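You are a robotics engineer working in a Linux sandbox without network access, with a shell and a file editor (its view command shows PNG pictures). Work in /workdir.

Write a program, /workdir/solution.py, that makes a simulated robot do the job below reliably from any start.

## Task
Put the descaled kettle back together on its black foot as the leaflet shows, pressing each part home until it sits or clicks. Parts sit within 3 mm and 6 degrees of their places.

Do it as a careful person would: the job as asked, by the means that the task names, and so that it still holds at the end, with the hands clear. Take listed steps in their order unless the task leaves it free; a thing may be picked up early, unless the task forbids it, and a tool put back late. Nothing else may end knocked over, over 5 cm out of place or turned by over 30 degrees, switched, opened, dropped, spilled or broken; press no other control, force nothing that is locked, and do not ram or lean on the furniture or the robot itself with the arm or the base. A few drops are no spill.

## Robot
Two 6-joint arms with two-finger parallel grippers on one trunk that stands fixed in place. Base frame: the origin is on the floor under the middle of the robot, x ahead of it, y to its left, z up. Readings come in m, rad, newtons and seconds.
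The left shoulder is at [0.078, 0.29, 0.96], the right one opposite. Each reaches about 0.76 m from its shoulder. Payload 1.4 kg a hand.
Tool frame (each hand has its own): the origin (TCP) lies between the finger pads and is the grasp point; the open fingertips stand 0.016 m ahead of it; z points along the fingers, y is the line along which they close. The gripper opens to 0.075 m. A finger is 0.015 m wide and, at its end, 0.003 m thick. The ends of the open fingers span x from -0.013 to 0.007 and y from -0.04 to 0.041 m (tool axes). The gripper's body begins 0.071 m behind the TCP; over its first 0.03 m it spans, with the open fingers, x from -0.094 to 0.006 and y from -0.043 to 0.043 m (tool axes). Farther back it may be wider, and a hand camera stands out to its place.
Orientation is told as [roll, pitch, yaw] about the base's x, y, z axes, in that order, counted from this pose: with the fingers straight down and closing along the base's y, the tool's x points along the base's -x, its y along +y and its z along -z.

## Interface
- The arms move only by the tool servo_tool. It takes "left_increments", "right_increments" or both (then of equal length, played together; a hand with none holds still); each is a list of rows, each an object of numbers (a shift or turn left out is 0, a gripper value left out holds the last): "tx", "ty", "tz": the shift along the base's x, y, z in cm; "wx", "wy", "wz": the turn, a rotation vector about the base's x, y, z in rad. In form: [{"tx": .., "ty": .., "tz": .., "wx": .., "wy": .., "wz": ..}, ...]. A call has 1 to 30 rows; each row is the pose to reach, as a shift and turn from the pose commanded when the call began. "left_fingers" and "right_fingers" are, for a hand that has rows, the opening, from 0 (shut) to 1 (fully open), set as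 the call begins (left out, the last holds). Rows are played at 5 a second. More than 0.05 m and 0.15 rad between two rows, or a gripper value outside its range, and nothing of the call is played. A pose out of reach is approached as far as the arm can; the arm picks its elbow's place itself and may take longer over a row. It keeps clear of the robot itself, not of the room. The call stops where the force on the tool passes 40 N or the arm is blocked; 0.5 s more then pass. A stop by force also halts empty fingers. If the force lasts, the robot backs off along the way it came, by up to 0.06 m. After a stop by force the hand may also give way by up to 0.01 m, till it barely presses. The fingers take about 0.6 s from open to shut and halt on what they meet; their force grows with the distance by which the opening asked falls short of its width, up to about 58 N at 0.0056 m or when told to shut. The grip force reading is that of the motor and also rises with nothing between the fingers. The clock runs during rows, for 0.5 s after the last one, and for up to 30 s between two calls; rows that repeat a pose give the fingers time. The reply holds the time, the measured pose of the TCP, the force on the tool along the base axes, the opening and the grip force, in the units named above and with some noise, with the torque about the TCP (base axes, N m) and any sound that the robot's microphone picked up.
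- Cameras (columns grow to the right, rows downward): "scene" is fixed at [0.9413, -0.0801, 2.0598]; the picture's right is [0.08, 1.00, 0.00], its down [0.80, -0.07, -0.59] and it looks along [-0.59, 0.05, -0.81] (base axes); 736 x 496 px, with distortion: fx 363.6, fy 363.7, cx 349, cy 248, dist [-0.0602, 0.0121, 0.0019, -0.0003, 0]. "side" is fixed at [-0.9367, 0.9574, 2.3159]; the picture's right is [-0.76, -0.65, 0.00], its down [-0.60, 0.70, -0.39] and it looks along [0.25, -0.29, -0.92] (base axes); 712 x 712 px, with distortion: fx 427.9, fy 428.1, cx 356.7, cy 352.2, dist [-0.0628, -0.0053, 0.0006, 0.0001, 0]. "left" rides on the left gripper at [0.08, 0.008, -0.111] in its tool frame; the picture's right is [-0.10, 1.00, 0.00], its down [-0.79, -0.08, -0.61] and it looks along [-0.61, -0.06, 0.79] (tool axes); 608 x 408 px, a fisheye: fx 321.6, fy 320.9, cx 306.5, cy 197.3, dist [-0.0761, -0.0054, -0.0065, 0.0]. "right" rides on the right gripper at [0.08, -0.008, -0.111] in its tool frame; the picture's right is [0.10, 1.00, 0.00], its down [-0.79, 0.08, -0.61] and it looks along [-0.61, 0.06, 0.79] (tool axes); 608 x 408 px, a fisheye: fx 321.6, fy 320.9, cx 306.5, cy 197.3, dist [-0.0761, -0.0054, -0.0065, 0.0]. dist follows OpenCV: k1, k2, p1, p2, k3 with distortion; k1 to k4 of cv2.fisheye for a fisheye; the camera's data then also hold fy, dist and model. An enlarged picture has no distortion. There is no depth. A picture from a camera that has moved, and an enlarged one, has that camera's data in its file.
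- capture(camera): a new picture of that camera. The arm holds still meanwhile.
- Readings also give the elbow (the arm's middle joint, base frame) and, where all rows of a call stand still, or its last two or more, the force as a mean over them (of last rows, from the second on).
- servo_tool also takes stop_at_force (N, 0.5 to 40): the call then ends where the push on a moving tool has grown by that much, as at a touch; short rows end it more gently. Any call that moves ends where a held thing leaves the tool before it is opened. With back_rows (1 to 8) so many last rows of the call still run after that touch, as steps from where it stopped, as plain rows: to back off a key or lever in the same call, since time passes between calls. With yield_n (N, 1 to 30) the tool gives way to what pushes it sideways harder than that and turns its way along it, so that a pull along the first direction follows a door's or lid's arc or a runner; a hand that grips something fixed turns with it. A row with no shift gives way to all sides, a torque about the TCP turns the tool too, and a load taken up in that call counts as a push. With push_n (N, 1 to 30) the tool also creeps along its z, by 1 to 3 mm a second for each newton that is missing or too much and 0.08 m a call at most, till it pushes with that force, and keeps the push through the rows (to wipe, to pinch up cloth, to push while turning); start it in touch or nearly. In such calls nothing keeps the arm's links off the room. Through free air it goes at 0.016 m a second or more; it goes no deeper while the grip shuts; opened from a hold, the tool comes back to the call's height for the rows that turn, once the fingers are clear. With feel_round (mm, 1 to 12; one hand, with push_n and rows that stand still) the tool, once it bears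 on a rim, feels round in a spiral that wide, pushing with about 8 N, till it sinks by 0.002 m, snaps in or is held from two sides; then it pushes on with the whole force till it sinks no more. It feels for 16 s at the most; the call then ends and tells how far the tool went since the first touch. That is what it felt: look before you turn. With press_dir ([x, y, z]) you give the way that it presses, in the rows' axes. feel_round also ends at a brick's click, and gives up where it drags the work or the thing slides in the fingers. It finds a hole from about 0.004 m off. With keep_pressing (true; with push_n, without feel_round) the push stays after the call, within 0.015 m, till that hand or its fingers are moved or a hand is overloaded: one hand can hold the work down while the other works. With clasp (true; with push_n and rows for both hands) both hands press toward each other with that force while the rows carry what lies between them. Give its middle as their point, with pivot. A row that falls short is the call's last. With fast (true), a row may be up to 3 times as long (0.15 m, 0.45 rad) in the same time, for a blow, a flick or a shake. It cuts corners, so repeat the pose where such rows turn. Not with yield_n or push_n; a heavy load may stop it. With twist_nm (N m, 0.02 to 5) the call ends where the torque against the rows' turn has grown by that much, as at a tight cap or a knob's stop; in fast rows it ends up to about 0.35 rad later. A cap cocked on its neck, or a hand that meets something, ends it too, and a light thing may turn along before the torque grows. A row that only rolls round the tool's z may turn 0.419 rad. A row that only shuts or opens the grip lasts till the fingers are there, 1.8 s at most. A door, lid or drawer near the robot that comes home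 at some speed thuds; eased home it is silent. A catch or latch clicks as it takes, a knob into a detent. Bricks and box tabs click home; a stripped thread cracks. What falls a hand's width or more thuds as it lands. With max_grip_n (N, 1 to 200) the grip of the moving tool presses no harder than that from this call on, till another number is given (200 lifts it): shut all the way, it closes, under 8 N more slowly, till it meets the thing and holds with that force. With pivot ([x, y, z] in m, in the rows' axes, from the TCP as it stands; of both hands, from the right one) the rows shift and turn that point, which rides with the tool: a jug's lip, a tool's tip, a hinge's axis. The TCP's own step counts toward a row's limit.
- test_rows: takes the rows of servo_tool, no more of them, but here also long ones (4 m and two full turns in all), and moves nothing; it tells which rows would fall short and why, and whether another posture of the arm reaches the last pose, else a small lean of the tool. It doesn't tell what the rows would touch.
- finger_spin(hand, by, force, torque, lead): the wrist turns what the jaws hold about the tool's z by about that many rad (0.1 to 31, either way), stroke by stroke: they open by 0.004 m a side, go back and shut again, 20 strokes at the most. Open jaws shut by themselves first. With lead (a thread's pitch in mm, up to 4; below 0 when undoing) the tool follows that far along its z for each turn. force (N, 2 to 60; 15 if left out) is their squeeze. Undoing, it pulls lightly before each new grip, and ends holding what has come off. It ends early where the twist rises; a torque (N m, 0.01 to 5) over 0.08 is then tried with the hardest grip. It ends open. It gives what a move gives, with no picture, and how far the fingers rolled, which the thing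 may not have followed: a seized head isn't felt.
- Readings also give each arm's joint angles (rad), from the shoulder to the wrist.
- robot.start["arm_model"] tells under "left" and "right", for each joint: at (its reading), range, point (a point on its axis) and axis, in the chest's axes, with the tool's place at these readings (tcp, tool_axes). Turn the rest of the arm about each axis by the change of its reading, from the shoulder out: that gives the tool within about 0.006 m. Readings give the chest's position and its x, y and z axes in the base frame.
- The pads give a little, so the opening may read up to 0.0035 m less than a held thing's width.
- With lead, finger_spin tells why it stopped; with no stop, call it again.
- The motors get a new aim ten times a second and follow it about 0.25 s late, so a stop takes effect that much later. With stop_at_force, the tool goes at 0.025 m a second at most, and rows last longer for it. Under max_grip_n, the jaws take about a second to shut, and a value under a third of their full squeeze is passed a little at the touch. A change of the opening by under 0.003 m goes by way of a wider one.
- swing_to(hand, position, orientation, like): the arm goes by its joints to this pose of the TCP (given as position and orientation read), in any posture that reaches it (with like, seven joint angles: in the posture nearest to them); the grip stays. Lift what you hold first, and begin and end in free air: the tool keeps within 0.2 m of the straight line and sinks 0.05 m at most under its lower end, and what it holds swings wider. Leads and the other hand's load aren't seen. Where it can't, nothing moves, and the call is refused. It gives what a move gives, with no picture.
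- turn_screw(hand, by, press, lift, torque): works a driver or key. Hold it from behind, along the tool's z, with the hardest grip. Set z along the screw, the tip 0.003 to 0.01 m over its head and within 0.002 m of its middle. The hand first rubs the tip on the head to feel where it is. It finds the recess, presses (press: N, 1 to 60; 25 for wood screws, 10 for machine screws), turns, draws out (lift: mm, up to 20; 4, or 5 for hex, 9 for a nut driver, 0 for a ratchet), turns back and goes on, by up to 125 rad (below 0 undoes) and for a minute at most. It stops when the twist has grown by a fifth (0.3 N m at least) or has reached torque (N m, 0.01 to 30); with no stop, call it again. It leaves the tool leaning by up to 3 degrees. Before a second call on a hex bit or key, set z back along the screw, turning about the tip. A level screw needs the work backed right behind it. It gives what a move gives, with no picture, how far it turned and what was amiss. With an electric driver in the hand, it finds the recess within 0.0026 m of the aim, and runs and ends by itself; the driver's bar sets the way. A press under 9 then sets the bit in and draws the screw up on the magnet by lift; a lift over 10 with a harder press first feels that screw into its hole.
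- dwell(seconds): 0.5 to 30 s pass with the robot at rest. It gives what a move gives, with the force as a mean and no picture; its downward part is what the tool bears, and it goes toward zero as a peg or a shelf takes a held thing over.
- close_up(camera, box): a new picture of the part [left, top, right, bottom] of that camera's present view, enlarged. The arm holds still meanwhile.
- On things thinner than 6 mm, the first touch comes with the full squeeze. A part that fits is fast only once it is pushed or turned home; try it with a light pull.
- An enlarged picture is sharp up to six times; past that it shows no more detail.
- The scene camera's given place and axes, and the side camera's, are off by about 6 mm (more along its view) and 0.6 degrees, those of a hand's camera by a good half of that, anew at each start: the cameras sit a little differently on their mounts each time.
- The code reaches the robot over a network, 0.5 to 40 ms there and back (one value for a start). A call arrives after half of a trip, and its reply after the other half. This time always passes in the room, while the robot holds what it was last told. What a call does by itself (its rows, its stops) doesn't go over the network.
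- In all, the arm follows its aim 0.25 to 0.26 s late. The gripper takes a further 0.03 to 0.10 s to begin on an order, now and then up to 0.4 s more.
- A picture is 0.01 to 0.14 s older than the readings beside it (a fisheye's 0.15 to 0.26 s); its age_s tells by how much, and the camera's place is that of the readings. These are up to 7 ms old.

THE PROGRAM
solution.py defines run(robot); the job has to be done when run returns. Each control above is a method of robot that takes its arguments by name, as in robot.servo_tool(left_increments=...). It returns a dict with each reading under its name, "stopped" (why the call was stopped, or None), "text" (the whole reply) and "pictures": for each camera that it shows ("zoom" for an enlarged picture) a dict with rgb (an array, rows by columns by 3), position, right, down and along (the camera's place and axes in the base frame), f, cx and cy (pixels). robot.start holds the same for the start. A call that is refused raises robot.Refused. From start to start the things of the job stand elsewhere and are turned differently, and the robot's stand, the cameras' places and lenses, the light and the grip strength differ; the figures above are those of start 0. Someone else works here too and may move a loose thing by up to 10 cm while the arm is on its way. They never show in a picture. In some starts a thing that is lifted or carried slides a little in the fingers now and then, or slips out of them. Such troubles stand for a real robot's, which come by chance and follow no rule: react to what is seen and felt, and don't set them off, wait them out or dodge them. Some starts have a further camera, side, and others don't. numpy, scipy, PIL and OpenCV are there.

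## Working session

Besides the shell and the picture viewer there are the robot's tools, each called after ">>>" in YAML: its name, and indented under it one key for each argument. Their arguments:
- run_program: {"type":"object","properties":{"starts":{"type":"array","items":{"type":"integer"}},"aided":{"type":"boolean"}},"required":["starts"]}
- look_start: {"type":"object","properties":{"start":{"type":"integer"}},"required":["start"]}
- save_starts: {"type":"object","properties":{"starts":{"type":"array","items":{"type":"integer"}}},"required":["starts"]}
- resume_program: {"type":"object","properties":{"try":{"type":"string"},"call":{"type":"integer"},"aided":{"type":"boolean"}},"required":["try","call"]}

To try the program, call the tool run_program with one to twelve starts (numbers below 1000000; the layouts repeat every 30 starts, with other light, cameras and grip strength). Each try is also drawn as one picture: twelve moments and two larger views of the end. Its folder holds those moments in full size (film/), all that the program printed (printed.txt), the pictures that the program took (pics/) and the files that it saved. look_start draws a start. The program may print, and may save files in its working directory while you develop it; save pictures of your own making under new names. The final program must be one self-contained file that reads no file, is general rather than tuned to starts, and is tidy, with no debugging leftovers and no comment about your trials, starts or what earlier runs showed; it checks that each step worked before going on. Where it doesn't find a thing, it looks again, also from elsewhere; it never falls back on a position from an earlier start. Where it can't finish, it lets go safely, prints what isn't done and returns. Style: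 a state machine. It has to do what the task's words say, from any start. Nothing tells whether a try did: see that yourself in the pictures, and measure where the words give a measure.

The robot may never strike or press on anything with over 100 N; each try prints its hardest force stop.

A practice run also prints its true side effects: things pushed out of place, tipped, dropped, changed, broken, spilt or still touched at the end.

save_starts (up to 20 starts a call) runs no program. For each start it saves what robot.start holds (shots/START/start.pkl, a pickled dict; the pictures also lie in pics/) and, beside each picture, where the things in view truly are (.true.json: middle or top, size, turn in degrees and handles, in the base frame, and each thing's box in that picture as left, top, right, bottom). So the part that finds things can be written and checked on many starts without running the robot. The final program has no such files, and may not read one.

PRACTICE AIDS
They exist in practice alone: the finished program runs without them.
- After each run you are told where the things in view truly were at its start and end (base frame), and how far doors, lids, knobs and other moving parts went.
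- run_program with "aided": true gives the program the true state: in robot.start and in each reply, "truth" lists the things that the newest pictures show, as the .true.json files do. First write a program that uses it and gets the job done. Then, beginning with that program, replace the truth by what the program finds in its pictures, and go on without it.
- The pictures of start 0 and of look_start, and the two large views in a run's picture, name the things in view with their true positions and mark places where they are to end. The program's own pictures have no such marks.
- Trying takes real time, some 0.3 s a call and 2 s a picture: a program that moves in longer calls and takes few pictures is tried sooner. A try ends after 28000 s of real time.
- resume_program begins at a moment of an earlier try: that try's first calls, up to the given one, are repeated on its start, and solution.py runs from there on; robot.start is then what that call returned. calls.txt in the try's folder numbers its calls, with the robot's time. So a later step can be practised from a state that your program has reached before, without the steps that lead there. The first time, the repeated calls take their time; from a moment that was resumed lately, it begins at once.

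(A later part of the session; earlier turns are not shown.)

```bash
cd /workdir && cat src/k_plan.py src/l_eyes.py
```

```text
# ---------------------------------------------------------------- planning

BACK_OFF = 0.03
HAND_CORNERS = np.array([(7, 3, 16), (-6, 3, 16), (-90, 24, -50), (7, 24, -50), (96, 0, -98), (103, 0, -114)]) * MM

# A hold at one end of a move: the part's pose, the tool's, the jaws' opening there, the empty
# hand's way off, and the height that is free for the full hand.
Stop = namedtuple("Stop", "part tool opening way_off rise")
Move = namedtuple("Move", "cost arm grasp source target")
# What all moves of a part cost, the first of them, and whether that ends at the part's place.
Plan = namedtuple("Plan", "cost move final")


def tightness(free):
    """What it costs to have only so much room."""
    return 2.5 * np.maximum(0, 1 - free / (4.5 * MM)) ** 2


class Station:
    """A pose in which a part is taken up or set down, and what each grasp costs each arm there.

    The pose comes in variants that serve alike. The costs start as lower bounds; clearance is
    checked only for the holds that get a chance.
    """

    def __init__(self, rooms, kind, poses, rise, gaps, extra=0.0):
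        self.rooms, self.kind, self.poses, self.gaps = rooms, kind, poses, gaps
        self.rise, self.stops = np.broadcast_to(rise, len(poses)), {}
        ups = np.tensordot(poses[:, 2], kind.tools, (1, 1))[..., None]
        half = kind.widths[:, None] / 2 + HAND_CORNERS[:, 1]
        heights = ups[:, :, 3] + ups[:, :, 0] * HAND_CORNERS[:, 0] - np.abs(ups[:, :, 1]) * half + ups[:, :, 2] * HAND_CORNERS[:, 2]
        self.free = heights.min(-1).astype(np.float32) - rooms[0].bench.ground(carry(poses[0], kind.centre), -0.02)
        rows, columns = np.nonzero((self.free > 0.7 * MM) & (ups[:, :, 2, 0] < 0.2))
        tools = poses[rows] @ kind.tools[columns]
        ends = np.array([tools, shifted(tools, -BACK_OFF * tools[:, :3, 2]), shifted(tools, np.outer(self.rise[rows], EZ))])
        common = 0.8 * np.arccos(np.clip(-tools[:, 2, 2], -1, 1)) ** 2 + tightness(self.free[rows, columns])
        self.costs = np.full((len(rooms), *self.free.shape), np.inf, np.float32)
        for costs, room in zip(self.costs, rooms):
            margin = room.arm.solve(ends)[1].min(0).clip(0)
            costs[rows, columns] = np.where(margin > 0.07, common + 1.5 * np.exp(-margin / 0.15) + 0.1 * np.exp(-margin), np.inf)
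        self.costs += np.reshape(extra, (-1, 1))

    def least(self):
        """The cost of each arm's each grasp, in one row."""
        return self.costs.min(1).ravel()

    def hold(self, choice):
        """Arm, variant and grasp for a place in that row."""
        side, column = divmod(choice, len(self.kind.grasps))
        return side, int(self.costs[side, :, column].argmin()), column

    def check(self, hold):
        """Put a hold's clearance into its cost."""
        side, row, column = hold
        room, grasp, T = self.rooms[side], self.kind.grasps[column], self.poses[row]
        tool, best = T @ grasp.tool, (np.inf, None)

        def clearance(opening, shifts):
            return room.clearance(room.arm.solve(np.array([shifted(tool, shift) for shift in shifts]))[0], hand_balls(opening), 6 * MM).min()

        def own_clearance(opening, shifts):
            balls = hand_balls(opening)
            centres = carry(grasp.tool, balls[:, :3]) + (np.array(shifts) @ T[:3, :3])[:, None]
            return (self.kind.tree.query(centres, distance_upper_bound=0.04)[0] - balls[:, 3]).min()

        carried = clearance(grasp.width + 2 * min(self.gaps), [np.zeros(3)])
        if carried > MM:
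            carried = clearance(grasp.width, np.outer(np.linspace(0, self.rise[row], 2 + int(self.rise[row] / 0.01)), EZ))
        for number, way in enumerate((-tool[:3, 2], EZ) if carried > MM else ()):
            shifts = np.outer(np.linspace(0, BACK_OFF, 5), way)
            for rank, gap_ in enumerate(self.gaps):
                opening = min(grasp.width + 2 * gap_, WIDEST)
                if 0.3 * (rank + number) + tightness(carried) < best[0] and own_clearance(opening, shifts) > 0.5 * gap_ - 0.5 * MM:
                    free = min(carried, clearance(opening, shifts))
                    cost = 0.3 * (rank + number) + tightness(free)
                    if free > MM and cost < best[0]:
                        best = cost, Stop(T, tool, opening, way * BACK_OFF, self.rise[row])
        self.costs[hold] += max(best[0] - tightness(self.free[row, column]), 0)
        self.stops[hold] = best[1]


def best_move(source, target, limit=9.0):
    """The cheapest arm and grasp that serve at two stations, if one is below a limit."""
    kind = source.kind
    while True:
        totals = source.least() + target.least() + np.tile(kind.penalties, 2)
        choice = int(totals.argmin())
        if totals[choice] >= limit:
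            return None
        holds = [(station, station.hold(choice)) for station in (source, target)]
        unchecked = [(station, hold) for station, hold in holds if hold not in station.stops]
        if not unchecked:
            side, _, column = source.hold(choice)
            return Move(totals[choice], source.rooms[side].arm, kind.grasps[column], *[station.stops[hold] for station, hold in holds])
        Station.check(*unchecked[-1])


class Planner:
    """Chooses the moves that bring one part to its place, by way of the table where one grasp will not do.

    The kettle is reckoned with as it will stand when the part is due. For a part that is in a hand
    already, the first move keeps to that hand and its hold.
    """

    TAKING = np.array([7, 4.5, 2.8]) * MM
    LEAVING = np.array([4, 2.2]) * MM
    STOP_COST, EASY, HOPELESS = 1.5, 4.5, 30.0

    def __init__(self, bench, part, keep_off=()):
        self.bench, self.part, self.keep_off = bench, part, keep_off
        holder, finals = bench.holder(part), bench.finals(bench.site)
        self.kind = part.kind.with_holds(part.spurned, holder and Grasp(inv(part.local), inv(part.local)[:3, 3], holder.width + MM, 3.0))
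        others = [body for body in bench.lying if part not in body.line()]
        coming = [Frame(finals[body], shape=body.shape) for body in bench.parts[:bench.parts.index(part)] if not body.seated]
        self.now, self.then = ([Room(bench, arm, bodies, [bench.other(arm).parked]) for arm in bench.arms] for bodies in (others, others + coming))
        self.source, self.seat = self.taking(self.now), self.seating(finals[part])
        if holder:
            hold = bench.arms.index(holder), 0, len(self.kind.grasps) - 1
            self.source.costs[:] = np.inf
            self.source.costs[hold], self.source.stops[hold] = -3.0, None

    def taking(self, rooms):
        skin = carry(self.part.T, self.kind.shape.skin)
        things = rooms[0].coarse.data
        beside = things[cKDTree(skin[:, :2]).query(things[:, :2], distance_upper_bound=0.008)[0] < 1, 2]
        rise = np.clip(beside.max(initial=0) + 0.014 - skin[:, 2].min(), 0.022, 0.05)
        return Station(rooms, self.kind, self.kind.variants(self.part.T), rise, self.TAKING)

    def seating(self, goal):
        kind = self.kind
        drops = np.repeat(kind.drops, kind.turns)
        poses = shifted(np.tile(goal @ kind.spins, (len(kind.drops), 1, 1)), np.outer(drops, EZ))
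        return Station(self.then, kind, poses, kind.approach - drops, self.LEAVING, np.minimum(150 * drops, 0.5 + 20 * drops))

    def table_stops(self):
        """For level places with room about them: where the part is let go, where it then lies, and what that stop costs."""
        bench, kind = self.bench, self.kind
        things = cKDTree(np.vstack([self.now[0].coarse.data, bench.kettle_at(bench.site), *self.keep_off])[:, :2])

        def space(points, margin):
            level = bench.in_zone(points, margin + 0.02) & (bench.ground(points, margin) == bench.ground(points, -margin))
            return things.query(points[:, :2])[0] * level

        spots = np.array(list(itertools.product(np.arange(0.25, 0.6, 0.015), np.arange(-0.54, 0.5, 0.015), [0.0])))
        spots[:, 2] = bench.ground(spots)
        reach = np.max([np.linalg.norm((spots - arm.chain.points[0])[:, :2], axis=1) for arm in bench.arms], axis=0)
        spaces = space(spots, kind.girth + 6 * MM) - kind.girth
        worth = np.where(spaces > 0.012, 3 - 2 * np.exp(-spaces / 0.04) - 0.5 * (reach > 0.56) - np.abs(spots[:, 0] - 0.43), 0)
        outline, stops = kind.shape.skin[kind.shape.skin_rank < 300 / len(kind.shape.skin)], []
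        for _ in range(12):
            if worth.any():
                spot = spots[worth.argmax()]
                worth[np.linalg.norm(spots - spot, axis=1) < 0.085] = 0
                for rest, shakiness in kind.steady_rests:
                    for yaw in np.arange(0, 360 / (kind.turns if abs(rest[2, 2]) > 0.99 else 1), 20) * DEG:
                        T = upright(*spot, yaw) @ rest
                        room = space(carry(T, outline), 5 * MM).min()
                        if room > 0.012:
                            lying, *tipping = [Station(self.then, kind, kind.variants(upright(*spot, yaw) @ way), 0.022, self.TAKING)
                                               for way in [rest, *kind.tipping_into(rest)]]
                            cost = self.STOP_COST + shakiness + 2 * math.exp(-room / 0.012)
                            stops += [(lying, lying, cost)] + [(station, lying, cost + 3) for station in tipping]
        return stops

    def direct(self, source):
        move = best_move(source, self.seat)
        return Plan(move.cost if move else self.HOPELESS, move, True)

    def by_way_of_table(self, source, limit, dead_end=np.inf):
        """The cheapest chain of moves with at least one stop; a chain that ends on the table costs a dead end more."""
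        ends, starts, extras = zip((self.seat, self.seat, 0.0), *self.table_stops())
        leaving, taking = (np.array([station.least() for station in stations]) for stations in (ends, starts))
        best, extras, penalties = Plan(limit, None, False), np.float32(extras), np.float32(np.tile(self.kind.penalties, 2))
        for round_ in range(120):
            onward, successors = np.r_[0, extras[1:] + dead_end].astype(np.float32), {}
            for _ in range(3):
                totals = taking + ((leaving + onward[:, None]).min(0) + penalties)
                better = np.flatnonzero(totals.min(1) + extras < onward - 1e-3)
                choices = totals[better].argmin(1)
                successors.update(zip(better, (leaving[:, choices] + onward[:, None]).argmin(0)))
                onward[better] = totals[better, choices] + extras[better]
            totals = (leaving + (source.least() + penalties)).min(1) + np.r_[np.inf, onward[1:]]
            chain = [totals.argmin()]
            if totals.min() > best.cost - 0.2 - 0.03 * round_:
                break
            while chain[-1] in successors:
                chain.append(successors[chain[-1]])
            moves = [best_move(start, ends[i]) for start, i in zip([source] + [starts[i] for i in chain], chain)]
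            for i in chain:
                leaving[i], taking[i] = ends[i].least(), starts[i].least()
            if all(moves):
                cost = sum(move.cost for move in moves) + extras[chain].sum() + (dead_end if chain[-1] else 0)
                best = min(best, Plan(cost, moves[0], False), key=lambda plan: plan.cost)
        return best

    def to_seat(self):
        plan = self.direct(self.source)
        detour = plan.cost > self.EASY and self.by_way_of_table(self.source, plan.cost - 0.5)
        return detour if detour and detour.move else plan

    def aside(self, limit=HOPELESS):
        return self.by_way_of_table(self.source, limit, dead_end=10)

    def early(self):
        """A move to make now, if the kettle would leave the part hard to take."""
        source = self.taking(self.then)
        later = self.direct(source).cost
        if later > self.EASY:
            later = self.by_way_of_table(source, later).cost
        return self.by_way_of_table(self.source, later - 1) if later > self.EASY else Plan(later, None, False)


def in_the_way(bench, site, room=0.018):
    """The loose parts that would leave less than some room about the kettle; tall ones need more."""
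    kettle = cKDTree(bench.kettle_at(site)[:, :2])
    skins = {part: carry(part.T, part.shape.skin) for part in bench.lying if part is not bench.foot}
    return [part for part, skin in skins.items()
            if kettle.query(skin[:, :2])[0].min() < room + 0.032 * (skin[:, 2].max() > TABLE_TOP + 0.06)]


def choose_site(bench):
    """Where the foot is to stand: on the bare table in reach of both arms, turned so that the right one can put in the handle."""
    shoulder = bench.arms[1].chain.points[0]
    choices = []
    for x, y in itertools.product(np.arange(0.38, 0.46, 0.015), np.arange(-0.09, 0.05, 0.01)):
        spot = np.array([x, y, TABLE_TOP])
        if bench.in_zone(spot, 0.068) and bench.ground(spot, 0.066) < TABLE_TOP + MM:
            away = (spot - shoulder)[:2]
            site = upright(*spot, math.atan2(away[1], away[0]) + np.interp(norm(away), (0.38, 0.5), (22, 34)) * DEG)
            strain = (max(norm((spot - arm.chain.points[0])[:2]) - reach for arm, reach in zip(bench.arms, (0.38, 0.35))) / 0.06) ** 2
            choices.append((strain + 0.6 * len(in_the_way(bench, site)), site))
    if not choices:
        raise Setback("there is no room for the kettle between the boards")
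    return min(choices, key=lambda choice: choice[0])[1]


def next_move(bench, due):
    """The part to move next for the sake of the one that is due, and its plan."""
    held = next((arm.held for arm in bench.arms if arm.held), None)
    if held:
        planner = Planner(bench, held)
        plan = held is due and planner.to_seat()
        return held, plan if plan and plan.move else planner.aside()
    if due is bench.foot:
        for room, method in ((0.018, Planner.aside), (0.13, Planner.early)):
            for part in in_the_way(bench, bench.site, room):
                plan = method(Planner(bench, part))
                if plan.move:
                    return part, plan
    plan = Planner(bench, due).to_seat()
    if plan.move:
        return due, plan
    skin = carry(due.T, due.shape.skin)
    apart = {part: part.kind.tree.query(carry(inv(part.T), skin[::5]))[0].min() - part.middle[2] + TABLE_TOP
             for part in bench.lying if not part.seated and part is not due}
    for part in sorted(apart, key=apart.get):
        clearing = apart[part] < 0.03 and Planner(bench, part, [around(due, 0.07)]).aside()
        if clearing and clearing.move:
            return part, clearing
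    return due, plan


# ------------------------------------------------------------- close looks

CUBE = np.vstack([np.eye(3), -np.eye(3)])


def around(body, margin):
    """Points that frame a body with a margin."""
    skin = body.shape.skin[body.shape.skin_rank < 80 / len(body.shape.skin)]
    return (carry(body.T, skin)[:, None] + CUBE * margin).reshape(-1, 3)


class Look:
    """Pictures from one or both hands, enlarged about some points, and the poses that they put right."""

    NEAR = (3.5, 2.2, 1.4, 0.9, 0.6)
    WIDE = (11, 8, 5.5) + NEAR
    SEEN = 0.28

    def __init__(self, bench, arms, points=None):
        self.bench, self.tools = bench, [arm.tool for arm in arms]
        self.pictures = [arm.picture(points) for arm in arms]

    def verdict(self, body):
        return verdict(self.pictures, body, self.bench.screens)

    def fit(self, bodies, free, guesses=()):
        """Fit some frames and the hands' own slop, as they stand and then by each guess at what has changed.

        A guess is a frame with another pose and covariance; it has to do clearly better to be believed.
        The frames keep what has been learnt of them.
        """
        frames, screens = free + self.tools, self.bench.screens
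        before, best = [(frame.local, frame.covariance) for frame in frames], (-1.0, None, None)
        for guess, reaches in [(None, self.NEAR), (None, self.WIDE)] + [(guess, self.WIDE[1:]) for guess in guesses]:
            for frame, state in zip(frames, before):
                frame.local, frame.covariance = guess[1:] if guess and guess[0] is frame else state
            matches, covariance = fit(self.pictures, bodies, screens, frames, reaches)
            worth = (score(matches) + score(matches, bodies[0])) / 2 - 0.04 * (reaches != self.NEAR)
            best = max(best, (worth, [frame.local for frame in frames], covariance), key=lambda result: result[0])
        for i, frame in enumerate(frames):
            frame.local, frame.covariance = best[1][i], best[2][6 * i:6 * i + 6, 6 * i:6 * i + 6]


def share_seen(body, eye, screens):
    points = carry(body.T, body.shape.skin[body.shape.skin_from(carry(inv(body.T), eye), 150)])
    hidden = [screen.shape.hides(carry(inv(screen.T), eye), carry(inv(screen.T), points)) for screen in screens
              if screen is not body and norm(screen.middle - body.middle) < 0.2 + screen.shape.radius]
    return 1 - np.any(hidden, axis=0).mean() if len(points) else 0.0


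def vantages(bench, worker, tools, part, T):
    """Postures in which the other hand sees a part at a pose from another side than the working hand, best first.

    The working hand will be at the first of some tool poses then, and needs room for the others.
    """
    helper, there = bench.other(worker), Frame(T, shape=part.shape)
    screens = [Frame(tools[0] @ piece.local, shape=piece.shape) for piece in worker.hand] + [there]
    screens += [body for body in bench.lying if body is not part] + [bench.stand]
    focus = (there.middle + T[:3, 3]) / 2
    sight = unit(focus - (tools[0] @ worker.camera.local)[:3, 3])
    settings = list(itertools.product((0.22, 0.27, 0.32, 0.38), np.array([0, -45, 45, -90, 90]) * DEG))
    choices = []
    for azimuth, (elevation, liking) in itertools.product(np.arange(0, 360, 20) * DEG, ((12, 0.7), (27, 1), (42, 1), (57, 0.9))):
        way = rot(EZ * azimuth) @ rot(EY * elevation * DEG) @ EX
        level = rot(EZ * azimuth) @ rot(EY * (elevation - 66) * DEG) @ FINGERS_DOWN
        poses = [pose(rot(way * roll) @ level, focus - way * distance) @ pose(None, -helper.camera.local[:3, 3]) for distance, roll in settings]
        joints, margins = helper.solve(np.array(poses))
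        if margins.max() > 0.1:
            worth = liking * norm(np.cross(way, sight)) * np.prod([0.1 + share_seen(body, focus - 0.27 * way, screens) for body in (there, part.host)])
            choices += [(worth * (1 - 0.1 * abs(roll)) / math.sqrt(distance), q)
                        for (distance, roll), q, margin in zip(settings, joints, margins) if margin > 0.1]
    room = Room(bench, helper, bench.known, worker.solve(np.array(tools))[0])
    for _, q in sorted(choices, key=lambda choice: -choice[0]):
        if room.clearance(q, ROUGH_HAND, 0.03) > 0.02:
            yield q
```

```bash
cd /workdir && cat src/m_skills.py
```

```text
# ------------------------------------------------------------------ skills

class Lost(Setback):
    """A part is not where it was believed to be."""

    def __init__(self, part):
        super().__init__(f"the {part.name} is not where it was thought to be")
        self.part = part


def route_to(bench, arm, q, width=None):
    riders = [hand_balls(arm.width if width is None else width)]
    riders += [load_balls(body.shape, inv(arm.tool.T) @ body.T) for body in bench.known if arm.tool in body.line()]
    return Room(bench, arm).route(q, np.vstack(riders))


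def travel(bench, arm, q, width=None):
    """Take an arm, with what it holds, to a posture by a free way."""
    corners = route_to(bench, arm, q, width)
    if corners is None:
        raise Setback(f"there is no free way for the {arm.name} arm")
    arm.sweep(corners, width)


def reach(bench, arm, T, width=None):
    travel(bench, arm, arm.within_limits(arm.solve(T)[0]), width)


def park(bench, arm):
    if norm(arm.q - arm.parked) > 0.15:
        travel(bench, arm, arm.parked)


def check_grip(arm):
    if arm.held and arm.width < EMPTY:
        raise Lost(arm.held)


def slide_doubt(part, mm, degrees):
    """Covariance of a held part for a slide along the pads and a turn about the pinch."""
    back = inv(part.local)
    A = np.kron(np.eye(2), back[:3, :3])
    A[:3, 3:] = skew(carry(back, (0, 0, 0.007))) @ back[:3, :3]
    return A @ doubt(np.array([1, 0.3, 1]) * mm, np.array([0.5, 1, 0.5]) * degrees) @ A.T


def slides(part, far):
    """Guesses at how a part may have slid in the fingers."""
    turns = (0, -14, 14, -30, 30) if far else (0,)
    return [(part, turned(part.local, EY * turn * DEG, (0, 0, 0.007)), slide_doubt(part, 4, 8)) for turn in turns]


class Watch:
    """Both hands' view of a part and of the kettle while the part is put in."""

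    def __init__(self, bench, arm, part):
        self.bench, self.arm, self.part = bench, arm, part
        self.arms, self.verdict = [arm], 0.6

    def call_helper(self, tools, T):
        helper = self.bench.other(self.arm)
        for q in itertools.islice(vantages(self.bench, self.arm, tools, self.part, T), 4):
            corners = route_to(self.bench, helper, q, WIDEST)
            if corners:
                helper.sweep(corners, WIDEST)
                self.arms = [self.arm, helper]
                return

    def see(self, unrest=0.3):
        """Measure the part against its seat; the unrest is how far (mm) things may well have moved since last seen."""
        bench, part, foot, hosts = self.bench, self.part, self.bench.foot, self.part.host.line()
        check_grip(self.arm)
        seat = Frame(part.goal, shape=part.shape)
        look = Look(bench, self.arms, np.vstack([around(part, 0.01), around(seat, 0.01), around(part.host, 0.006)]))
        foot.covariance = foot.covariance + doubt((unrest, unrest, 0.02), (0.01, 0.01, unrest))
        for far in (False, True):
            if self.arm.held:
                part.covariance, guesses = part.covariance + slide_doubt(part, 0.3, 0.6), slides(part, far)
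            else:
                part.covariance = part.covariance + doubt(unrest, unrest)
                guesses = [(part, part.local, doubt(5, 8)), (part, inv(part.host.T) @ part.goal_near(part.T), doubt((1, 1, 3), 2))]
            look.fit([part] + hosts, [part] + hosts, guesses + [(foot, foot.local, doubt((8, 8, 0.3), (0.1, 0.1, 8)))] * far)
            if look.verdict(part) > 0.75 * self.verdict and look.verdict(part.host) > 0.4:
                break
        self.verdict = look.verdict(part)
        if max(look.verdict(host) for host in hosts) < Look.SEEN:
            raise Lost(foot)
        return look


class Handling:
    """One part's move by one arm: take it up, then set it down or fit it."""

    GRIP = 35
    # A part that is in its seat may stay this far above it until it is pressed.
    CLICK = 4 * MM

    def __init__(self, bench, part, move):
        self.bench, self.part, self.move, self.arm = bench, part, move, move.arm
        self.hold, self.watch = move.grasp.tool, Watch(bench, move.arm, part)

    def _tool_for(self, T, height=0.0):
        return shifted(T @ inv(self.part.local), EZ * height)

    def _see_around(self):
        """A wide look, which places the hand among the boards and the other parts."""
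        bench, part = self.bench, self.part
        look = Look(bench, [self.arm])
        others = [body for body in bench.lying if body is not part and norm(body.middle - part.middle) < 0.2]
        part.covariance = into(part.T, doubt((2, 2, 0.7), (2, 2, 3)))
        look.fit([part] + others + bench.boards, [part], [(part, part.local, into(part.T, doubt((8, 8, 1), (3, 3, 15))))])
        if look.verdict(part) < Look.SEEN:
            raise Lost(part)

    def _see_lying(self):
        part = self.part
        look = Look(self.bench, [self.arm], around(part, 0.012))
        part.covariance = part.covariance + into(part.T, doubt((0.7, 0.7, 0.1), 1.5))
        look.fit([part], [part])
        if look.verdict(part) < Look.SEEN:
            raise Lost(part)

    def _see_held(self):
        part = self.part
        check_grip(self.arm)
        look = Look(self.bench, [self.arm], around(part, 0.014))
        for far in (False, True):
            look.fit([part], [part], slides(part, far))
            if look.verdict(part) > 0.45:
                break
        if look.verdict(part) < Look.SEEN:
            raise Lost(part)
        self._check_hold()

    def take(self):
        arm, part, stop = self.arm, self.part, self.move.source
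        part.hang(None, stop.part)
        park(self.bench, self.bench.other(arm))
        reach(self.bench, arm, shifted(stop.tool, stop.way_off), stop.opening)
        self._see_around()
        shift, turn = gap(stop.tool, part.T @ self.hold)
        if norm(shift) > 7 * MM or norm(turn) > 12 * DEG:
            raise Setback(f"the {part.name} lies otherwise than was thought")
        arm.settle(shifted(part.T @ self.hold, 0.7 * stop.way_off), (1.2, 3, 1.5, 1.5))
        arm.glide(part.T @ self.hold, 6 * MM)
        self._see_lying()
        arm.settle(part.T @ self.hold, (0.9, 0.9, 1.5, 1.5))
        arm.set_fingers(0.0, max_grip_n=self.GRIP)
        arm.set_fingers(None)
        if abs(arm.width + MM - self.move.grasp.width) > 3 * MM:
            part.spurned.append(self.hold)
            self._let_go(stop)
            self._see_around()
            raise Setback(f"the fingers missed the {part.name}")
        part.local = nudged(np.eye(4), offset(arm.tool.T, part.T @ self.hold) * (1, 0, 1, 0, 1, 0)) @ inv(self.hold)
        part.parent, part.covariance, arm.held = arm.tool, slide_doubt(part, 1, 2.5), part
        arm.lag.forget(1)
        arm.glide(shifted(arm.tool.T, EZ * stop.rise), 8 * MM)
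        self._see_held()

    def _check_hold(self):
        """Make sure that the part is still held much as the move was planned."""
        shift, turn = gap(self.hold, inv(self.part.local))
        if norm(shift) > 4 * MM or norm(turn) > 9 * DEG:
            raise Setback(f"the {self.part.name} has slid in the fingers")

    def _let_go(self, stop):
        self.arm.held = None
        self.arm.set_fingers(stop.opening)
        self.arm.glide(shifted(self.arm.tool.T, stop.way_off), 8 * MM)

    def set_down(self):
        arm, part, stop = self.arm, self.part, self.move.target
        reach(self.bench, arm, self._tool_for(stop.part, stop.rise))
        self._see_held()
        arm.settle(self._tool_for(stop.part, 6 * MM), (2, 2, 1, 3))
        arm.bear(self._tool_for(stop.part, -MM), 1, carry(part.local, part.kind.centre))
        part.hang(None, self.bench.rest_of(part.kind, part.T, 42))
        self._let_go(stop)
        self._see_around()

    def _over_seat(self, height):
        return self._tool_for(self.part.goal_near(self.move.target.tool @ self.part.local), height)

    def _see(self, unrest):
        self.watch.see(unrest)
        if self.watch.verdict < Look.SEEN:
            raise Lost(self.part)
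        self._check_hold()

    def bring(self):
        arm, part, stop, kind = self.arm, self.part, self.move.target, self.part.kind
        reach(self.bench, arm, self._over_seat(kind.approach))
        tools = [self._over_seat(kind.approach - 0.01), arm.tool.T, stop.tool, shifted(stop.tool, stop.way_off)]
        self.watch.call_helper(tools, tools[0] @ part.local)
        self._see(1.5)

    def _line_up(self, aside):
        arm, part = self.arm, self.part
        for _ in range(4):
            arm.settle(shifted(self._over_seat(part.kind.entry + 3.5 * MM), aside), (0.4, 1.3, 0.6, 0.4), part.local[:3, 3])
            self._see(0.3)
            shift, turn = part.miss()
            if norm((shift - aside)[:2]) < 0.6 * MM and norm(turn) < 1.2 * DEG:
                break

    def _lower(self, height, force, aside):
        """Lower the part to a height over its seat, and tell how far it stays above that."""
        self.arm.bear(shifted(self._over_seat(height), aside), force, self.part.local[:3, 3])
        self.watch.see(0.6)
        return self.part.miss()[0][2] - height

    def put_in(self):
        """Lower the part into its seat and let go. Where it lands on the rim, try again a little to each side."""
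        arm, part, stop = self.arm, self.part, self.move.target
        drop = part.kind.approach - stop.rise
        height = drop if drop > 5 * MM else 0.0
        for aside in np.vstack([np.zeros((2, 3)), spokes(np.arange(4) * math.pi / 2) * 1.2 * MM]):
            self._line_up(aside)
            short = self._lower(height, 0 if height else 2, aside)
            if self.CLICK < short < part.kind.entry - height - 2 * MM:
                short = self._lower(height, 8, aside)
            if short < self.CLICK:
                part.hang(part.host)
                self._let_go(stop)
                return
            arm.withdraw(EZ * (part.kind.entry + 4 * MM - height - short))
            self._see(1)
        part.spurned.append(self.hold)
        raise Setback(f"the {part.name} does not go in")


FINGERTIP = np.array([0, 0, 16.5]) * MM
HOVER = 0.022


def poke(bench, spot, worker):
    """The arm, the working one if it can, and the tool pose that best put shut fingertips on a spot."""
    leans = [np.zeros(3)] + [way * lean * DEG for lean in (12, 25) for way in spokes(np.arange(8) * math.pi / 4)]
    turns = [rot(lean) @ rot(EZ * yaw) @ FINGERS_DOWN for lean in leans for yaw in np.arange(0, 360, 15) * DEG]
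    tools = np.array([pose(R, spot - R @ FINGERTIP) for R in turns])
    for arm in (worker, bench.other(worker)):
        joints, margins = arm.solve(shifted(tools, EZ * 6 * MM))
        room = Room(bench, arm, partner=[bench.other(arm).parked])
        costs = 0.4 * np.linalg.norm(joints - arm.q, axis=1) + 12 * (1 + tools[:, 2, 2]) + 2 * np.exp(-margins / 0.15)
        for i in np.argsort(costs):
            if margins[i] > 0.07 and room.clearance(joints[i], hand_balls(0.0)) > 3 * MM:
                return arm, tools[i]
    raise Setback("no fingertip can reach the place to press")


def hover(bench, arm, T):
    """Bring the shut fingers over a place where they are to press."""
    above = shifted(T, EZ * HOVER)
    for _ in range(4):
        if Room(bench, arm).clearance(arm.q, hand_balls(0.0)) < 2 * MM:
            arm.withdraw(EZ * 0.012)
    if route_to(bench, arm, arm.solve(above)[0], 0.0) is None:
        park(bench, bench.other(arm))
    reach(bench, arm, above, 0.0)


def press(bench, worker, part, spot, force):
    """Push down on a spot of a part."""
    arm, T = poke(bench, carry(part.T, spot), worker)
    if arm.distance(arm.q, arm.solve(shifted(T, EZ * HOVER))[0]) > 8 * MM:
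        hover(bench, arm, T)
    arm.settle(shifted(T, EZ * 5 * MM), (1, 2, 3, 3), FINGERTIP)
    arm.bear(shifted(T, -EZ * np.clip(part.miss()[0][2], 0, 0.02)), force, FINGERTIP)
    arm.withdraw(EZ * (T[2, 3] + HOVER - arm.tool.T[2, 3]))


def unload(bench, arm):
    """Lower what a hand holds, however it holds it, onto the freest spot in reach, and let go."""
    part, arm.held.known = arm.held, False
    spots = np.array(list(itertools.product(np.arange(0.3, 0.5, 0.02), arm.side * np.arange(0.1, 0.5, 0.02), [0.0])))
    spots = spots[bench.in_zone(spots, part.shape.radius + 0.02)]
    room = Room(bench, arm)
    spot = spots[cKDTree(room.coarse.data[:, :2]).query(spots[:, :2])[0].argmax()]
    spot[2] = bench.ground(spot) + FINGERTIP[2] + 3 * MM
    hang = 2 * part.shape.radius
    corners = room.route(arm.solve(pose(FINGERS_DOWN, spot + EZ * (hang + 0.02)))[0], np.vstack([hand_balls(arm.width), (0, 0, 0, hang)]))
    if corners is None:
        raise Setback(f"there is no free way to put down the {part.name}")
    arm.sweep(corners)
    arm.touch_down(pose(FINGERS_DOWN, spot))
    part.hang(None, upright(*spot))
    arm.held = None
    arm.set_fingers(arm.width + 0.02)
    arm.withdraw(EZ * 0.04)
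```

```bash
cd /workdir && cat src/n_seek.py src/o_job.py src/y_dev.py mk.sh lg.sh full.py
```

```text
# ------------------------------------------------------ looking for lost parts

class Search:
    """Looks for parts that are not where they were: close by, then over the whole table, then from many sides."""

    def __init__(self, survey):
        self.survey, self.bench = survey, survey.bench

    def _scan_from(self, arm, postures):
        """A scan from the first of some postures that the arm can get to."""
        bench = self.bench
        room = Room(bench, arm)
        for q in postures:
            corners = room.clearance(q, ROUGH_HAND, 0.03) > 0.02 and route_to(bench, arm, q, WIDEST)
            if corners:
                arm.sweep(corners)
                arm.set_fingers(WIDEST)
                look = Look(bench, [arm])
                look.fit(bench.fixtures, [])
                return [Scan(bench, still(look.pictures[0], arm.hand))]
        return []

    def glance(self, place):
        """Scans of a place from two sides, by the hand that is nearer to it."""
        bench, scans = self.bench, []
        place = np.r_[place[:2], TABLE_TOP]
        arm = min(bench.arms, key=lambda arm: norm(place - arm.chain.points[0]) + 0.3 * norm(place - arm.tool.T[:3, 3]))
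        park(bench, bench.other(arm))
        poses = []
        for distance, elevation, azimuth in itertools.product((0.27, 0.33, 0.39), (65, 50, 78), np.arange(0, 360, 20) * DEG):
            eye = place - rot(EZ * azimuth) @ rot(EY * elevation * DEG) @ EX * distance
            poses.append(pose(rot(EZ * azimuth) @ rot(EY * (elevation - 62) * DEG) @ FINGERS_DOWN, eye) @ pose(None, -arm.camera.local[:3, 3]))
        joints, margins = arm.solve(np.array(poses))
        high_enough = np.array(poses)[:, 2, 3] > TABLE_TOP + self.tallest_lost + 0.04
        joints = joints[(margins > 0.1) & high_enough]
        for roll in (-0.8, 0.8):
            scans += self._scan_from(arm, sorted(joints, key=lambda q: abs(q[5] - roll) + 10 * arm.pose_at(q)[2, 3]))
        return scans

    @property
    def tallest_lost(self):
        lost = [part for part in self.bench.parts if part not in self.bench.known]
        return max([part.shape.skin[:, 2].max() + (part.T[2, 3] - TABLE_TOP) * part.seated for part in lost], default=0.0)

    def overview(self):
        """A scan from the fixed camera, which also shows what else has been moved."""
        bench = self.bench
        for arm in bench.arms:
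            park(bench, arm)
        picture = self.survey.overview()
        for part in [part for part in bench.known if not part.parent]:
            if colour_score(picture, part, bench.fixtures)[1] > 0.7 and verdict([picture], part, bench.fixtures) < 0.1:
                part.known = False
        return [Scan(bench, picture)]

    def tours(self):
        scans = []
        for arm in self.bench.arms:
            for x, y, z, *angles in Survey.TOUR:
                lowest = max(z, TABLE_TOP + self.tallest_lost + 0.05)
                scans += self._scan_from(arm, [arm.posture(x, y, lowest + more, *angles) for more in (0, 0.04, 0.08)])
            park(self.bench, arm)
        return scans

    def _find_kettle(self, scans):
        """Look for the foot with all that sits on it."""
        bench, foot, pictures = self.bench, self.bench.foot, [scan.picture for scan in scans]
        group = [part for part in bench.parts if foot in part.line()]
        mark = max(group, key=lambda part: part.shape.radius)
        raised, best = inv(foot.T) @ mark.T, (Survey.LIKELY, foot.local, False)
        for _, T in [found for scan in scans for found in scan.find(mark.kind, [shifted(mark.kind.rests[0], EZ * raised[2, 3])], 4)]:
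            T = T @ inv(raised)
            foot.local, foot.covariance = upright(*T[:2, 3], bench.ground(T[:3, 3]), heading(T)), doubt((8, 8, 1), (1, 1, 8))
            fit(pictures, group, bench.fixtures + group, [foot], (8, 5, 3, 2, 1))
            best = max(best, (verdict(pictures, mark, bench.fixtures + group), foot.local, True), key=lambda result: result[0])
        _, foot.local, foot.known = best

    def _gather(self, scans, needed):
        if scans and not self.bench.foot.known and self.bench.foot.seated:
            self._find_kettle(scans)
        if scans and (self.bench.foot.known or not self.bench.foot.seated):
            self.survey.gather(scans, needed, 4, every_rest=True)

    def run(self, part, place):
        """Look for a part, beginning where it was last thought to be, if anywhere."""
        scans = [] if place is None else self.glance(place)
        self._gather(scans, Survey.SURE)
        if not part.known:
            scans += self.overview()
            self._gather(scans[-1:], Survey.LIKELY)
        if not part.known:
            scans = self.tours() + scans
            self._gather(scans, Survey.LIKELY)
        if not part.known:
            raise Setback(f"the {part.name} is nowhere to be seen")


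# --------------------------------------------------------------------- job

class State(Enum):
    SURVEY = auto()
    CHOOSE = auto()
    TAKE = auto()
    SET_DOWN = auto()
    PUT_IN = auto()
    PRESS = auto()
    RECOVER = auto()
    SEEK = auto()
    INSPECT = auto()
    FINISH = auto()
    END = auto()


class Job:
    """The state machine. Each state is the method of its name, and returns the next one."""

    # How many setbacks, and how many moves in all, one step of the leaflet may take.
    MOST_SETBACKS, MOST_MOVES = 14, 36
    FORCES = (10, 16, 24)

    def __init__(self, robot):
        self.robot, self.bench = robot, Bench(robot)
        self.surveyor = Survey(self.bench)
        self.setbacks, self.moves = Counter(), Counter()
        self.handling = self.watch = self.trouble = self.last_place = None
        self.final = self.surveyed = self.inspected = False

    @property
    def due(self):
        return next((part for part in self.bench.parts if not part.seated), None)

    def run(self, state=State.SURVEY):
        while state is not State.END:
            try:
                state = getattr(self, state.name.lower())()
            except (Setback, self.robot.Refused) as trouble:
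                print(f"Setback: {trouble}.")
                self.trouble = trouble
                self.setbacks[self.due] += 1
                state = State.RECOVER if self.setbacks[self.due] < self.MOST_SETBACKS else State.FINISH

    def survey(self):
        self.surveyor.run()
        self.surveyed = True
        return State.CHOOSE

    def choose(self):
        bench, due = self.bench, self.due
        if due is None:
            return State.FINISH if self.inspected else State.INSPECT
        self.moves[due] += 1
        if self.moves[due] > self.MOST_MOVES:
            return State.FINISH
        if not (due.known and bench.foot.known):
            return State.SEEK
        if bench.site is None:
            bench.site = choose_site(bench)
        if due.entered and not bench.holder(due):
            self.watch = None
            return State.PRESS
        part, plan = next_move(bench, due)
        if not plan.move:
            raise Lost(part) if bench.holder(part) else Setback(f"no grasp serves for the {part.name}")
        self.handling, self.final = Handling(bench, part, plan.move), plan.final
        return State.TAKE

    def take(self):
        if not self.handling.arm.held:
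            self.handling.take()
        return State.PUT_IN if self.final and self.due.host else State.SET_DOWN

    def set_down(self):
        self.handling.set_down()
        if self.final:
            shift, turn = gap(self.bench.site, self.bench.foot.T)
            self.bench.foot.seated = norm(shift) < 0.01 and norm(turn) < 4 * DEG
        return State.CHOOSE

    def put_in(self):
        self.handling.bring()
        self.handling.put_in()
        self.watch = self.handling.watch
        return State.PRESS

    def _see_entered(self, part):
        self.watch.see(1)
        if self.watch.verdict < Look.SEEN:
            raise Lost(part)
        if not part.entered:
            raise Setback(f"the {part.name} is not in its seat")

    def press(self):
        bench, part = self.bench, self.due
        if not self.watch:
            part.hang(part.host)
            arm, T = poke(bench, carry(part.T, part.kind.spots[0]), bench.arms[1])
            hover(bench, arm, T)
            self.watch = Watch(bench, arm, part)
            self.watch.call_helper([arm.tool.T, T], part.T)
        self._see_entered(part)
        for force in self.FORCES:
            spots = sorted(part.kind.spots, key=lambda spot: -carry(part.T, spot)[2])
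            for spot in spots[::max(len(spots) - 1, 1)]:
                press(bench, self.watch.arm, part, spot, force)
            self._see_entered(part)
            if part.within(1.0 * MM, 2 * MM, 3):
                break
        if not part.within(2.2 * MM, 2.5 * MM, 5):
            raise Setback(f"the {part.name} does not go home")
        part.seated = True
        return State.CHOOSE

    def recover(self):
        bench = self.bench
        if not self.surveyed:
            return State.SURVEY
        lost = self.trouble.part if isinstance(self.trouble, Lost) else None
        for arm in bench.arms:
            if arm.held and arm.width < EMPTY:
                lost, arm.held = arm.held, None
            elif arm.held and lost in (arm.held, bench.foot):
                park(bench, bench.other(arm))
                unload(bench, arm)
        if lost:
            lost.hang(None)
            lost.known, self.last_place = False, lost.middle
            Search(self.surveyor).run(lost, lost.middle)
        return State.CHOOSE

    def seek(self):
        Search(self.surveyor).run(self.due if self.bench.foot.known else self.bench.foot, None)
        return State.CHOOSE

    def inspect(self):
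        self.inspected = True
        return State.CHOOSE

    def finish(self):
        bench = self.bench
        for arm in sorted(bench.arms * 2, key=lambda arm: bool(arm.held)):
            try:
                if arm.held:
                    unload(bench, arm)
                park(bench, arm)
            except (Setback, self.robot.Refused) as trouble:
                print(f"Setback: {trouble}.")
        left = [part.name for part in bench.parts if not part.seated]
        print(f"Not done: {', '.join(left)}." if left else "The kettle is together.")
        return State.END


# ---- dev only
import pickle, os, sys, time, glob, traceback
np.set_printoptions(precision=2, suppress=True, linewidth=200)
class Spy:
    def __init__(s, r, n=0): s.r = r; s.n = n; s.start = r.start; s.Refused = r.Refused; s.t = 0; s.truth = {}
    def __getattr__(s, k):
        def f(**kw):
            s.n += 1
            o = getattr(s.r, k)(**kw)
            s.t = o.get('time_s', s.t)
            for t in o.get('truth') or []: s.truth[t['name']] = t
            if k == 'servo_tool':
                extra = [l for l in o['text'].split('\n') if not l.startswith(('left_', 'right_', 'time_s', 'chest', 'truth')) and 'allow a turn' not in l]
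                extra = ' | '.join(extra)
                if extra not in SEEN or o['stopped'] or 'heard' in extra or 'reach' in extra: print('   [%d] %s' % (s.n, extra[:300]))
                SEEN.add(extra)
            return o
        return f
SEEN = set()
def frames_of(b):
    F = {'rack': b.boards[0], 'board': b.boards[1]}
    F.update({p.name: p for p in b.parts})
    for a in b.arms: F.update({a.name + k: f for k, f in dict(flange=a.flange, tool=a.tool, camera=a.camera, f0=a.fingers[0], f1=a.fingers[1]).items()})
    return F
PLAIN = (int, float, bool, str, np.ndarray, np.floating, np.bool_, type(None), Counter)
def state_of(b):
    F = frames_of(b); N = {id(f): k for k, f in F.items()}
    S = {k: ({x: v for x, v in vars(f).items() if isinstance(v, PLAIN) and x not in ('seat', 'parent', 'shape', 'host')}, N.get(id(f.parent))) for k, f in F.items()}
    A = [({x: v for x, v in vars(a).items() if isinstance(v, PLAIN) and x != 'held'}, {k: v for k, v in a.reply.items() if k != 'pictures'}, a.held and a.held.name) for a in b.arms]
    for x, a in zip(A, b.arms): x[0]['_lag'] = vars(a.lag)
    return pickle.loads(pickle.dumps((S, A, dict(site=b.site, spurned={p.name: p.spurned for p in b.parts}))))
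def restore(b, st):
    F = frames_of(b)
    for k, (v, par) in st[0].items(): vars(F[k]).update(v); F[k].parent = F.get(par)
    if len(st) > 2:
        b.site = st[2]['site']
        for p in b.parts: p.spurned = st[2]['spurned'][p.name]
    for a, (v, r, h) in zip(b.arms, st[1]): vars(a).update(v); a.reply = r; a.held = F.get(h); vars(a.lag).update(v.get('_lag', {}))
def save(b, tag, **more):
    print('== %s  call %d  t %.0f cpu %.0f' % (tag, b.robot.n, b.robot.t, time.process_time()), flush=True)
    pickle.dump((state_of(b), more), open('state_%d.pkl' % b.robot.n, 'wb'))
def resume(robot, run, call):
    spy = Spy(robot, call); spy.start = pickle.load(open('/workdir/runs/%s/start.pkl' % run, 'rb'))
    pickle.dump(spy.start, open('start.pkl', 'wb'))
    b = Bench(spy); st, more = pickle.load(open('/workdir/runs/%s/state_%d.pkl' % (run, call), 'rb')); restore(b, st)
    return b, more
def fresh(robot):
    pickle.dump(robot.start, open('start.pkl', 'wb'))
    return Bench(Spy(robot))
_look = Look.__init__; _fit = Look.fit
def look_init(s, bench, arms, *a, **k):
    _look(s, bench, arms, *a, **k); s.n = bench.robot.n; s.names = [x.name for x in arms]; s.before = state_of(bench); dump(s, [])
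def dump(s, bodies):
    pics = [(n, cv2.imencode('.jpg', p.levels[0], [1, 95, cv2.IMWRITE_JPEG_SAMPLING_FACTOR, cv2.IMWRITE_JPEG_SAMPLING_FACTOR_444])[1], vars(p.lens)) for n, p in zip(s.names, s.pictures)]
    pickle.dump(dict(pics=pics, before=s.before, after=state_of(s.bench), bodies=[getattr(b, 'name', 'rack') for b in bodies], truth=s.bench.robot.truth), open('look_%04d.pkl' % s.n, 'wb'))
def look_fit(s, bodies, *a, **k):
    p = bodies[0]; T0 = p.local
    r = _fit(s, bodies, *a, **k); dump(s, bodies); sh, tu = gap(T0, p.local)
    text = '  look %d %s %s' % (s.n, ' '.join('%.2f' % s.verdict(b) for b in bodies), 'held' if p.parent is not None and p.parent.shape is None else 'free')
    text += ' d %s %s' % (f1(sh / MM), f1(tu / DEG))
    if len(bodies) > 1 and getattr(p, 'host', None) is bodies[1] and s.bench.rack not in bodies: text += ' MISS %s %s' % (f1(p.miss()[0] / MM), f1(p.miss()[1] / DEG))
    print(text, 'slop', ' '.join(f1(t.local[:3, 3] / MM) for t in s.tools), 'F', [x for x in s.bench.arms if x.name == s.names[0]][0].force[2], flush=True)
    return r
def f1(v): return '[' + ' '.join('%.1f' % x for x in v) + ']'
Look.__init__ = look_init; Look.fit = look_fit

def mv(m):
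    if not m: return 'NONE'
    t=lambda s:'%.0f/%.0f'%(math.acos(np.clip(-s.tool[2,2],-1,1))/DEG,(s.opening-m.grasp.width)*500)
    return '%s%.1f[%s %s] pinch %s pad %s'%(m.arm.name[0],m.cost,t(m.source),t(m.target),m.grasp.point/MM,carry(inv(m.grasp.tool),m.grasp.point)/MM)
_hinit = Handling.__init__
def hinit(h, b, p, m):
    print(p.name, mv(m), 'from', p.T[:3, 3], 'to', m.target.part[:3, 3], 'rise %.0f' % (m.target.rise / MM), 'call', b.robot.n, flush=True); _hinit(h, b, p, m)
Handling.__init__ = hinit
VERBOSE = [0]
_follow = Arm.follow
def follow(a, path, *x, **k):
    q0 = a.q; _follow(a, path, *x, **k); T = a.pose_at(path[-1])
    if VERBOSE[0]: print('    move', a.name[0], ''.join(str(j + 1) for j in range(6) if abs(path[-1][j] - q0[j]) > 1e-5).ljust(6), f1(gap(T, a.flange.T)[0] / MM), '%.1f' % (norm(gap(T, a.flange.T)[1]) / DEG), 'Fz', a.force[2], *(a.lag.values.T * 1e3).round(0).astype(int))
Arm.follow = follow
_sf = Arm.set_fingers
def sf(a, w, **k):
    _sf(a, w, **k)
    if w is None: print('  grip %.1f force %.0f' % (a.width / MM, a.reply[a.name + '_grasp_force']))
Arm.set_fingers = sf

_bear = Arm.bear
def bear(a, T, f, *x, **k):
    _bear(a, T, f, *x, **k); print('  bear %.0f: Fz %.1f short %s' % (f, a.force[2], f1(gap(T, a.tool.T)[0] / MM)))
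Arm.bear = bear

def _wrap_state(name):
    f = getattr(Job, name)
    def g(j):
        if name in ('choose', 'put_in', 'press', 'recover', 'inspect'): save(j.bench, name.upper() + ' ' + (j.due.name if j.due else ''), scene=j.surveyor.scene.local)
        try: return f(j)
        except Setback as e:
            print('!!', j.bench.robot.n, e, '<', ' '.join(x.name for x in traceback.extract_tb(e.__traceback__)[1:]), flush=True); raise
    setattr(Job, name, g)
for _s in State:
    if _s is not State.END: _wrap_state(_s.name.lower())
_search = Survey.search
def search(sv, part, scans, *a):
    r = _search(sv, part, scans, *a)
    if sv.bench.site is not None or r[0] < .52: print('  search', part.name, len(scans), '%.2f' % r[0], r[1] is not None and (r[1][:3, 3], r[1][2, :3]), 'call', sv.bench.robot.n)
    return r
Survey.search = search
def job_from(robot, run, call):
    b, more = resume(robot, run, call); j = Job.__new__(Job); B = Bench.__new__; Bench_ = globals()['Bench']
    globals()['Bench'] = lambda r: b; j.__init__(b.robot); globals()['Bench'] = Bench_
    j.surveyor.scene.local = more['scene']; j.surveyed = True
    return j
def quiet(f):
    out = sys.stdout; sys.stdout = open('log.txt', 'w', buffering=1)
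    try: f()
    finally:
        sys.stdout = out; L = open('log.txt').read().split('\n')
        print('\n'.join([l[:150] for l in L if l.startswith('!!')][:14] + L[-2:]))
cd /workdir; cat src/[a-w]_*.py src/y_dev.py ${1:-/tmp/e.py} > solution.py; python3 -m py_compile solution.py
# lg.sh RUN from to : log lines between two call numbers
python3 - "$@" <<'P'
import sys,re,glob
f=glob.glob('/workdir/runs/%s*/log.txt'%sys.argv[1]);f=[x for x in f if x.endswith(sys.argv[1]+'/log.txt')] or f
a,b=int(sys.argv[2]),int(sys.argv[3]);n=0
for l in open(f[0]):
    m=re.search(r'(?:look|call|!!) (\d+)',l)
    if m: n=int(m[1])
    if a<=n<=b and not l.startswith('Setback'): print(re.sub(r' slop.* F',' F',l.rstrip()).replace('-0.0','0').replace('0.0 ','0 ').replace(' 0.',' .').replace('-0.','-.').replace('[0.','[.')[:170])
P
def run(robot):
    pickle.dump(robot.start, open('start.pkl', 'wb'))
    quiet(lambda: Job(Spy(robot)).run())
```

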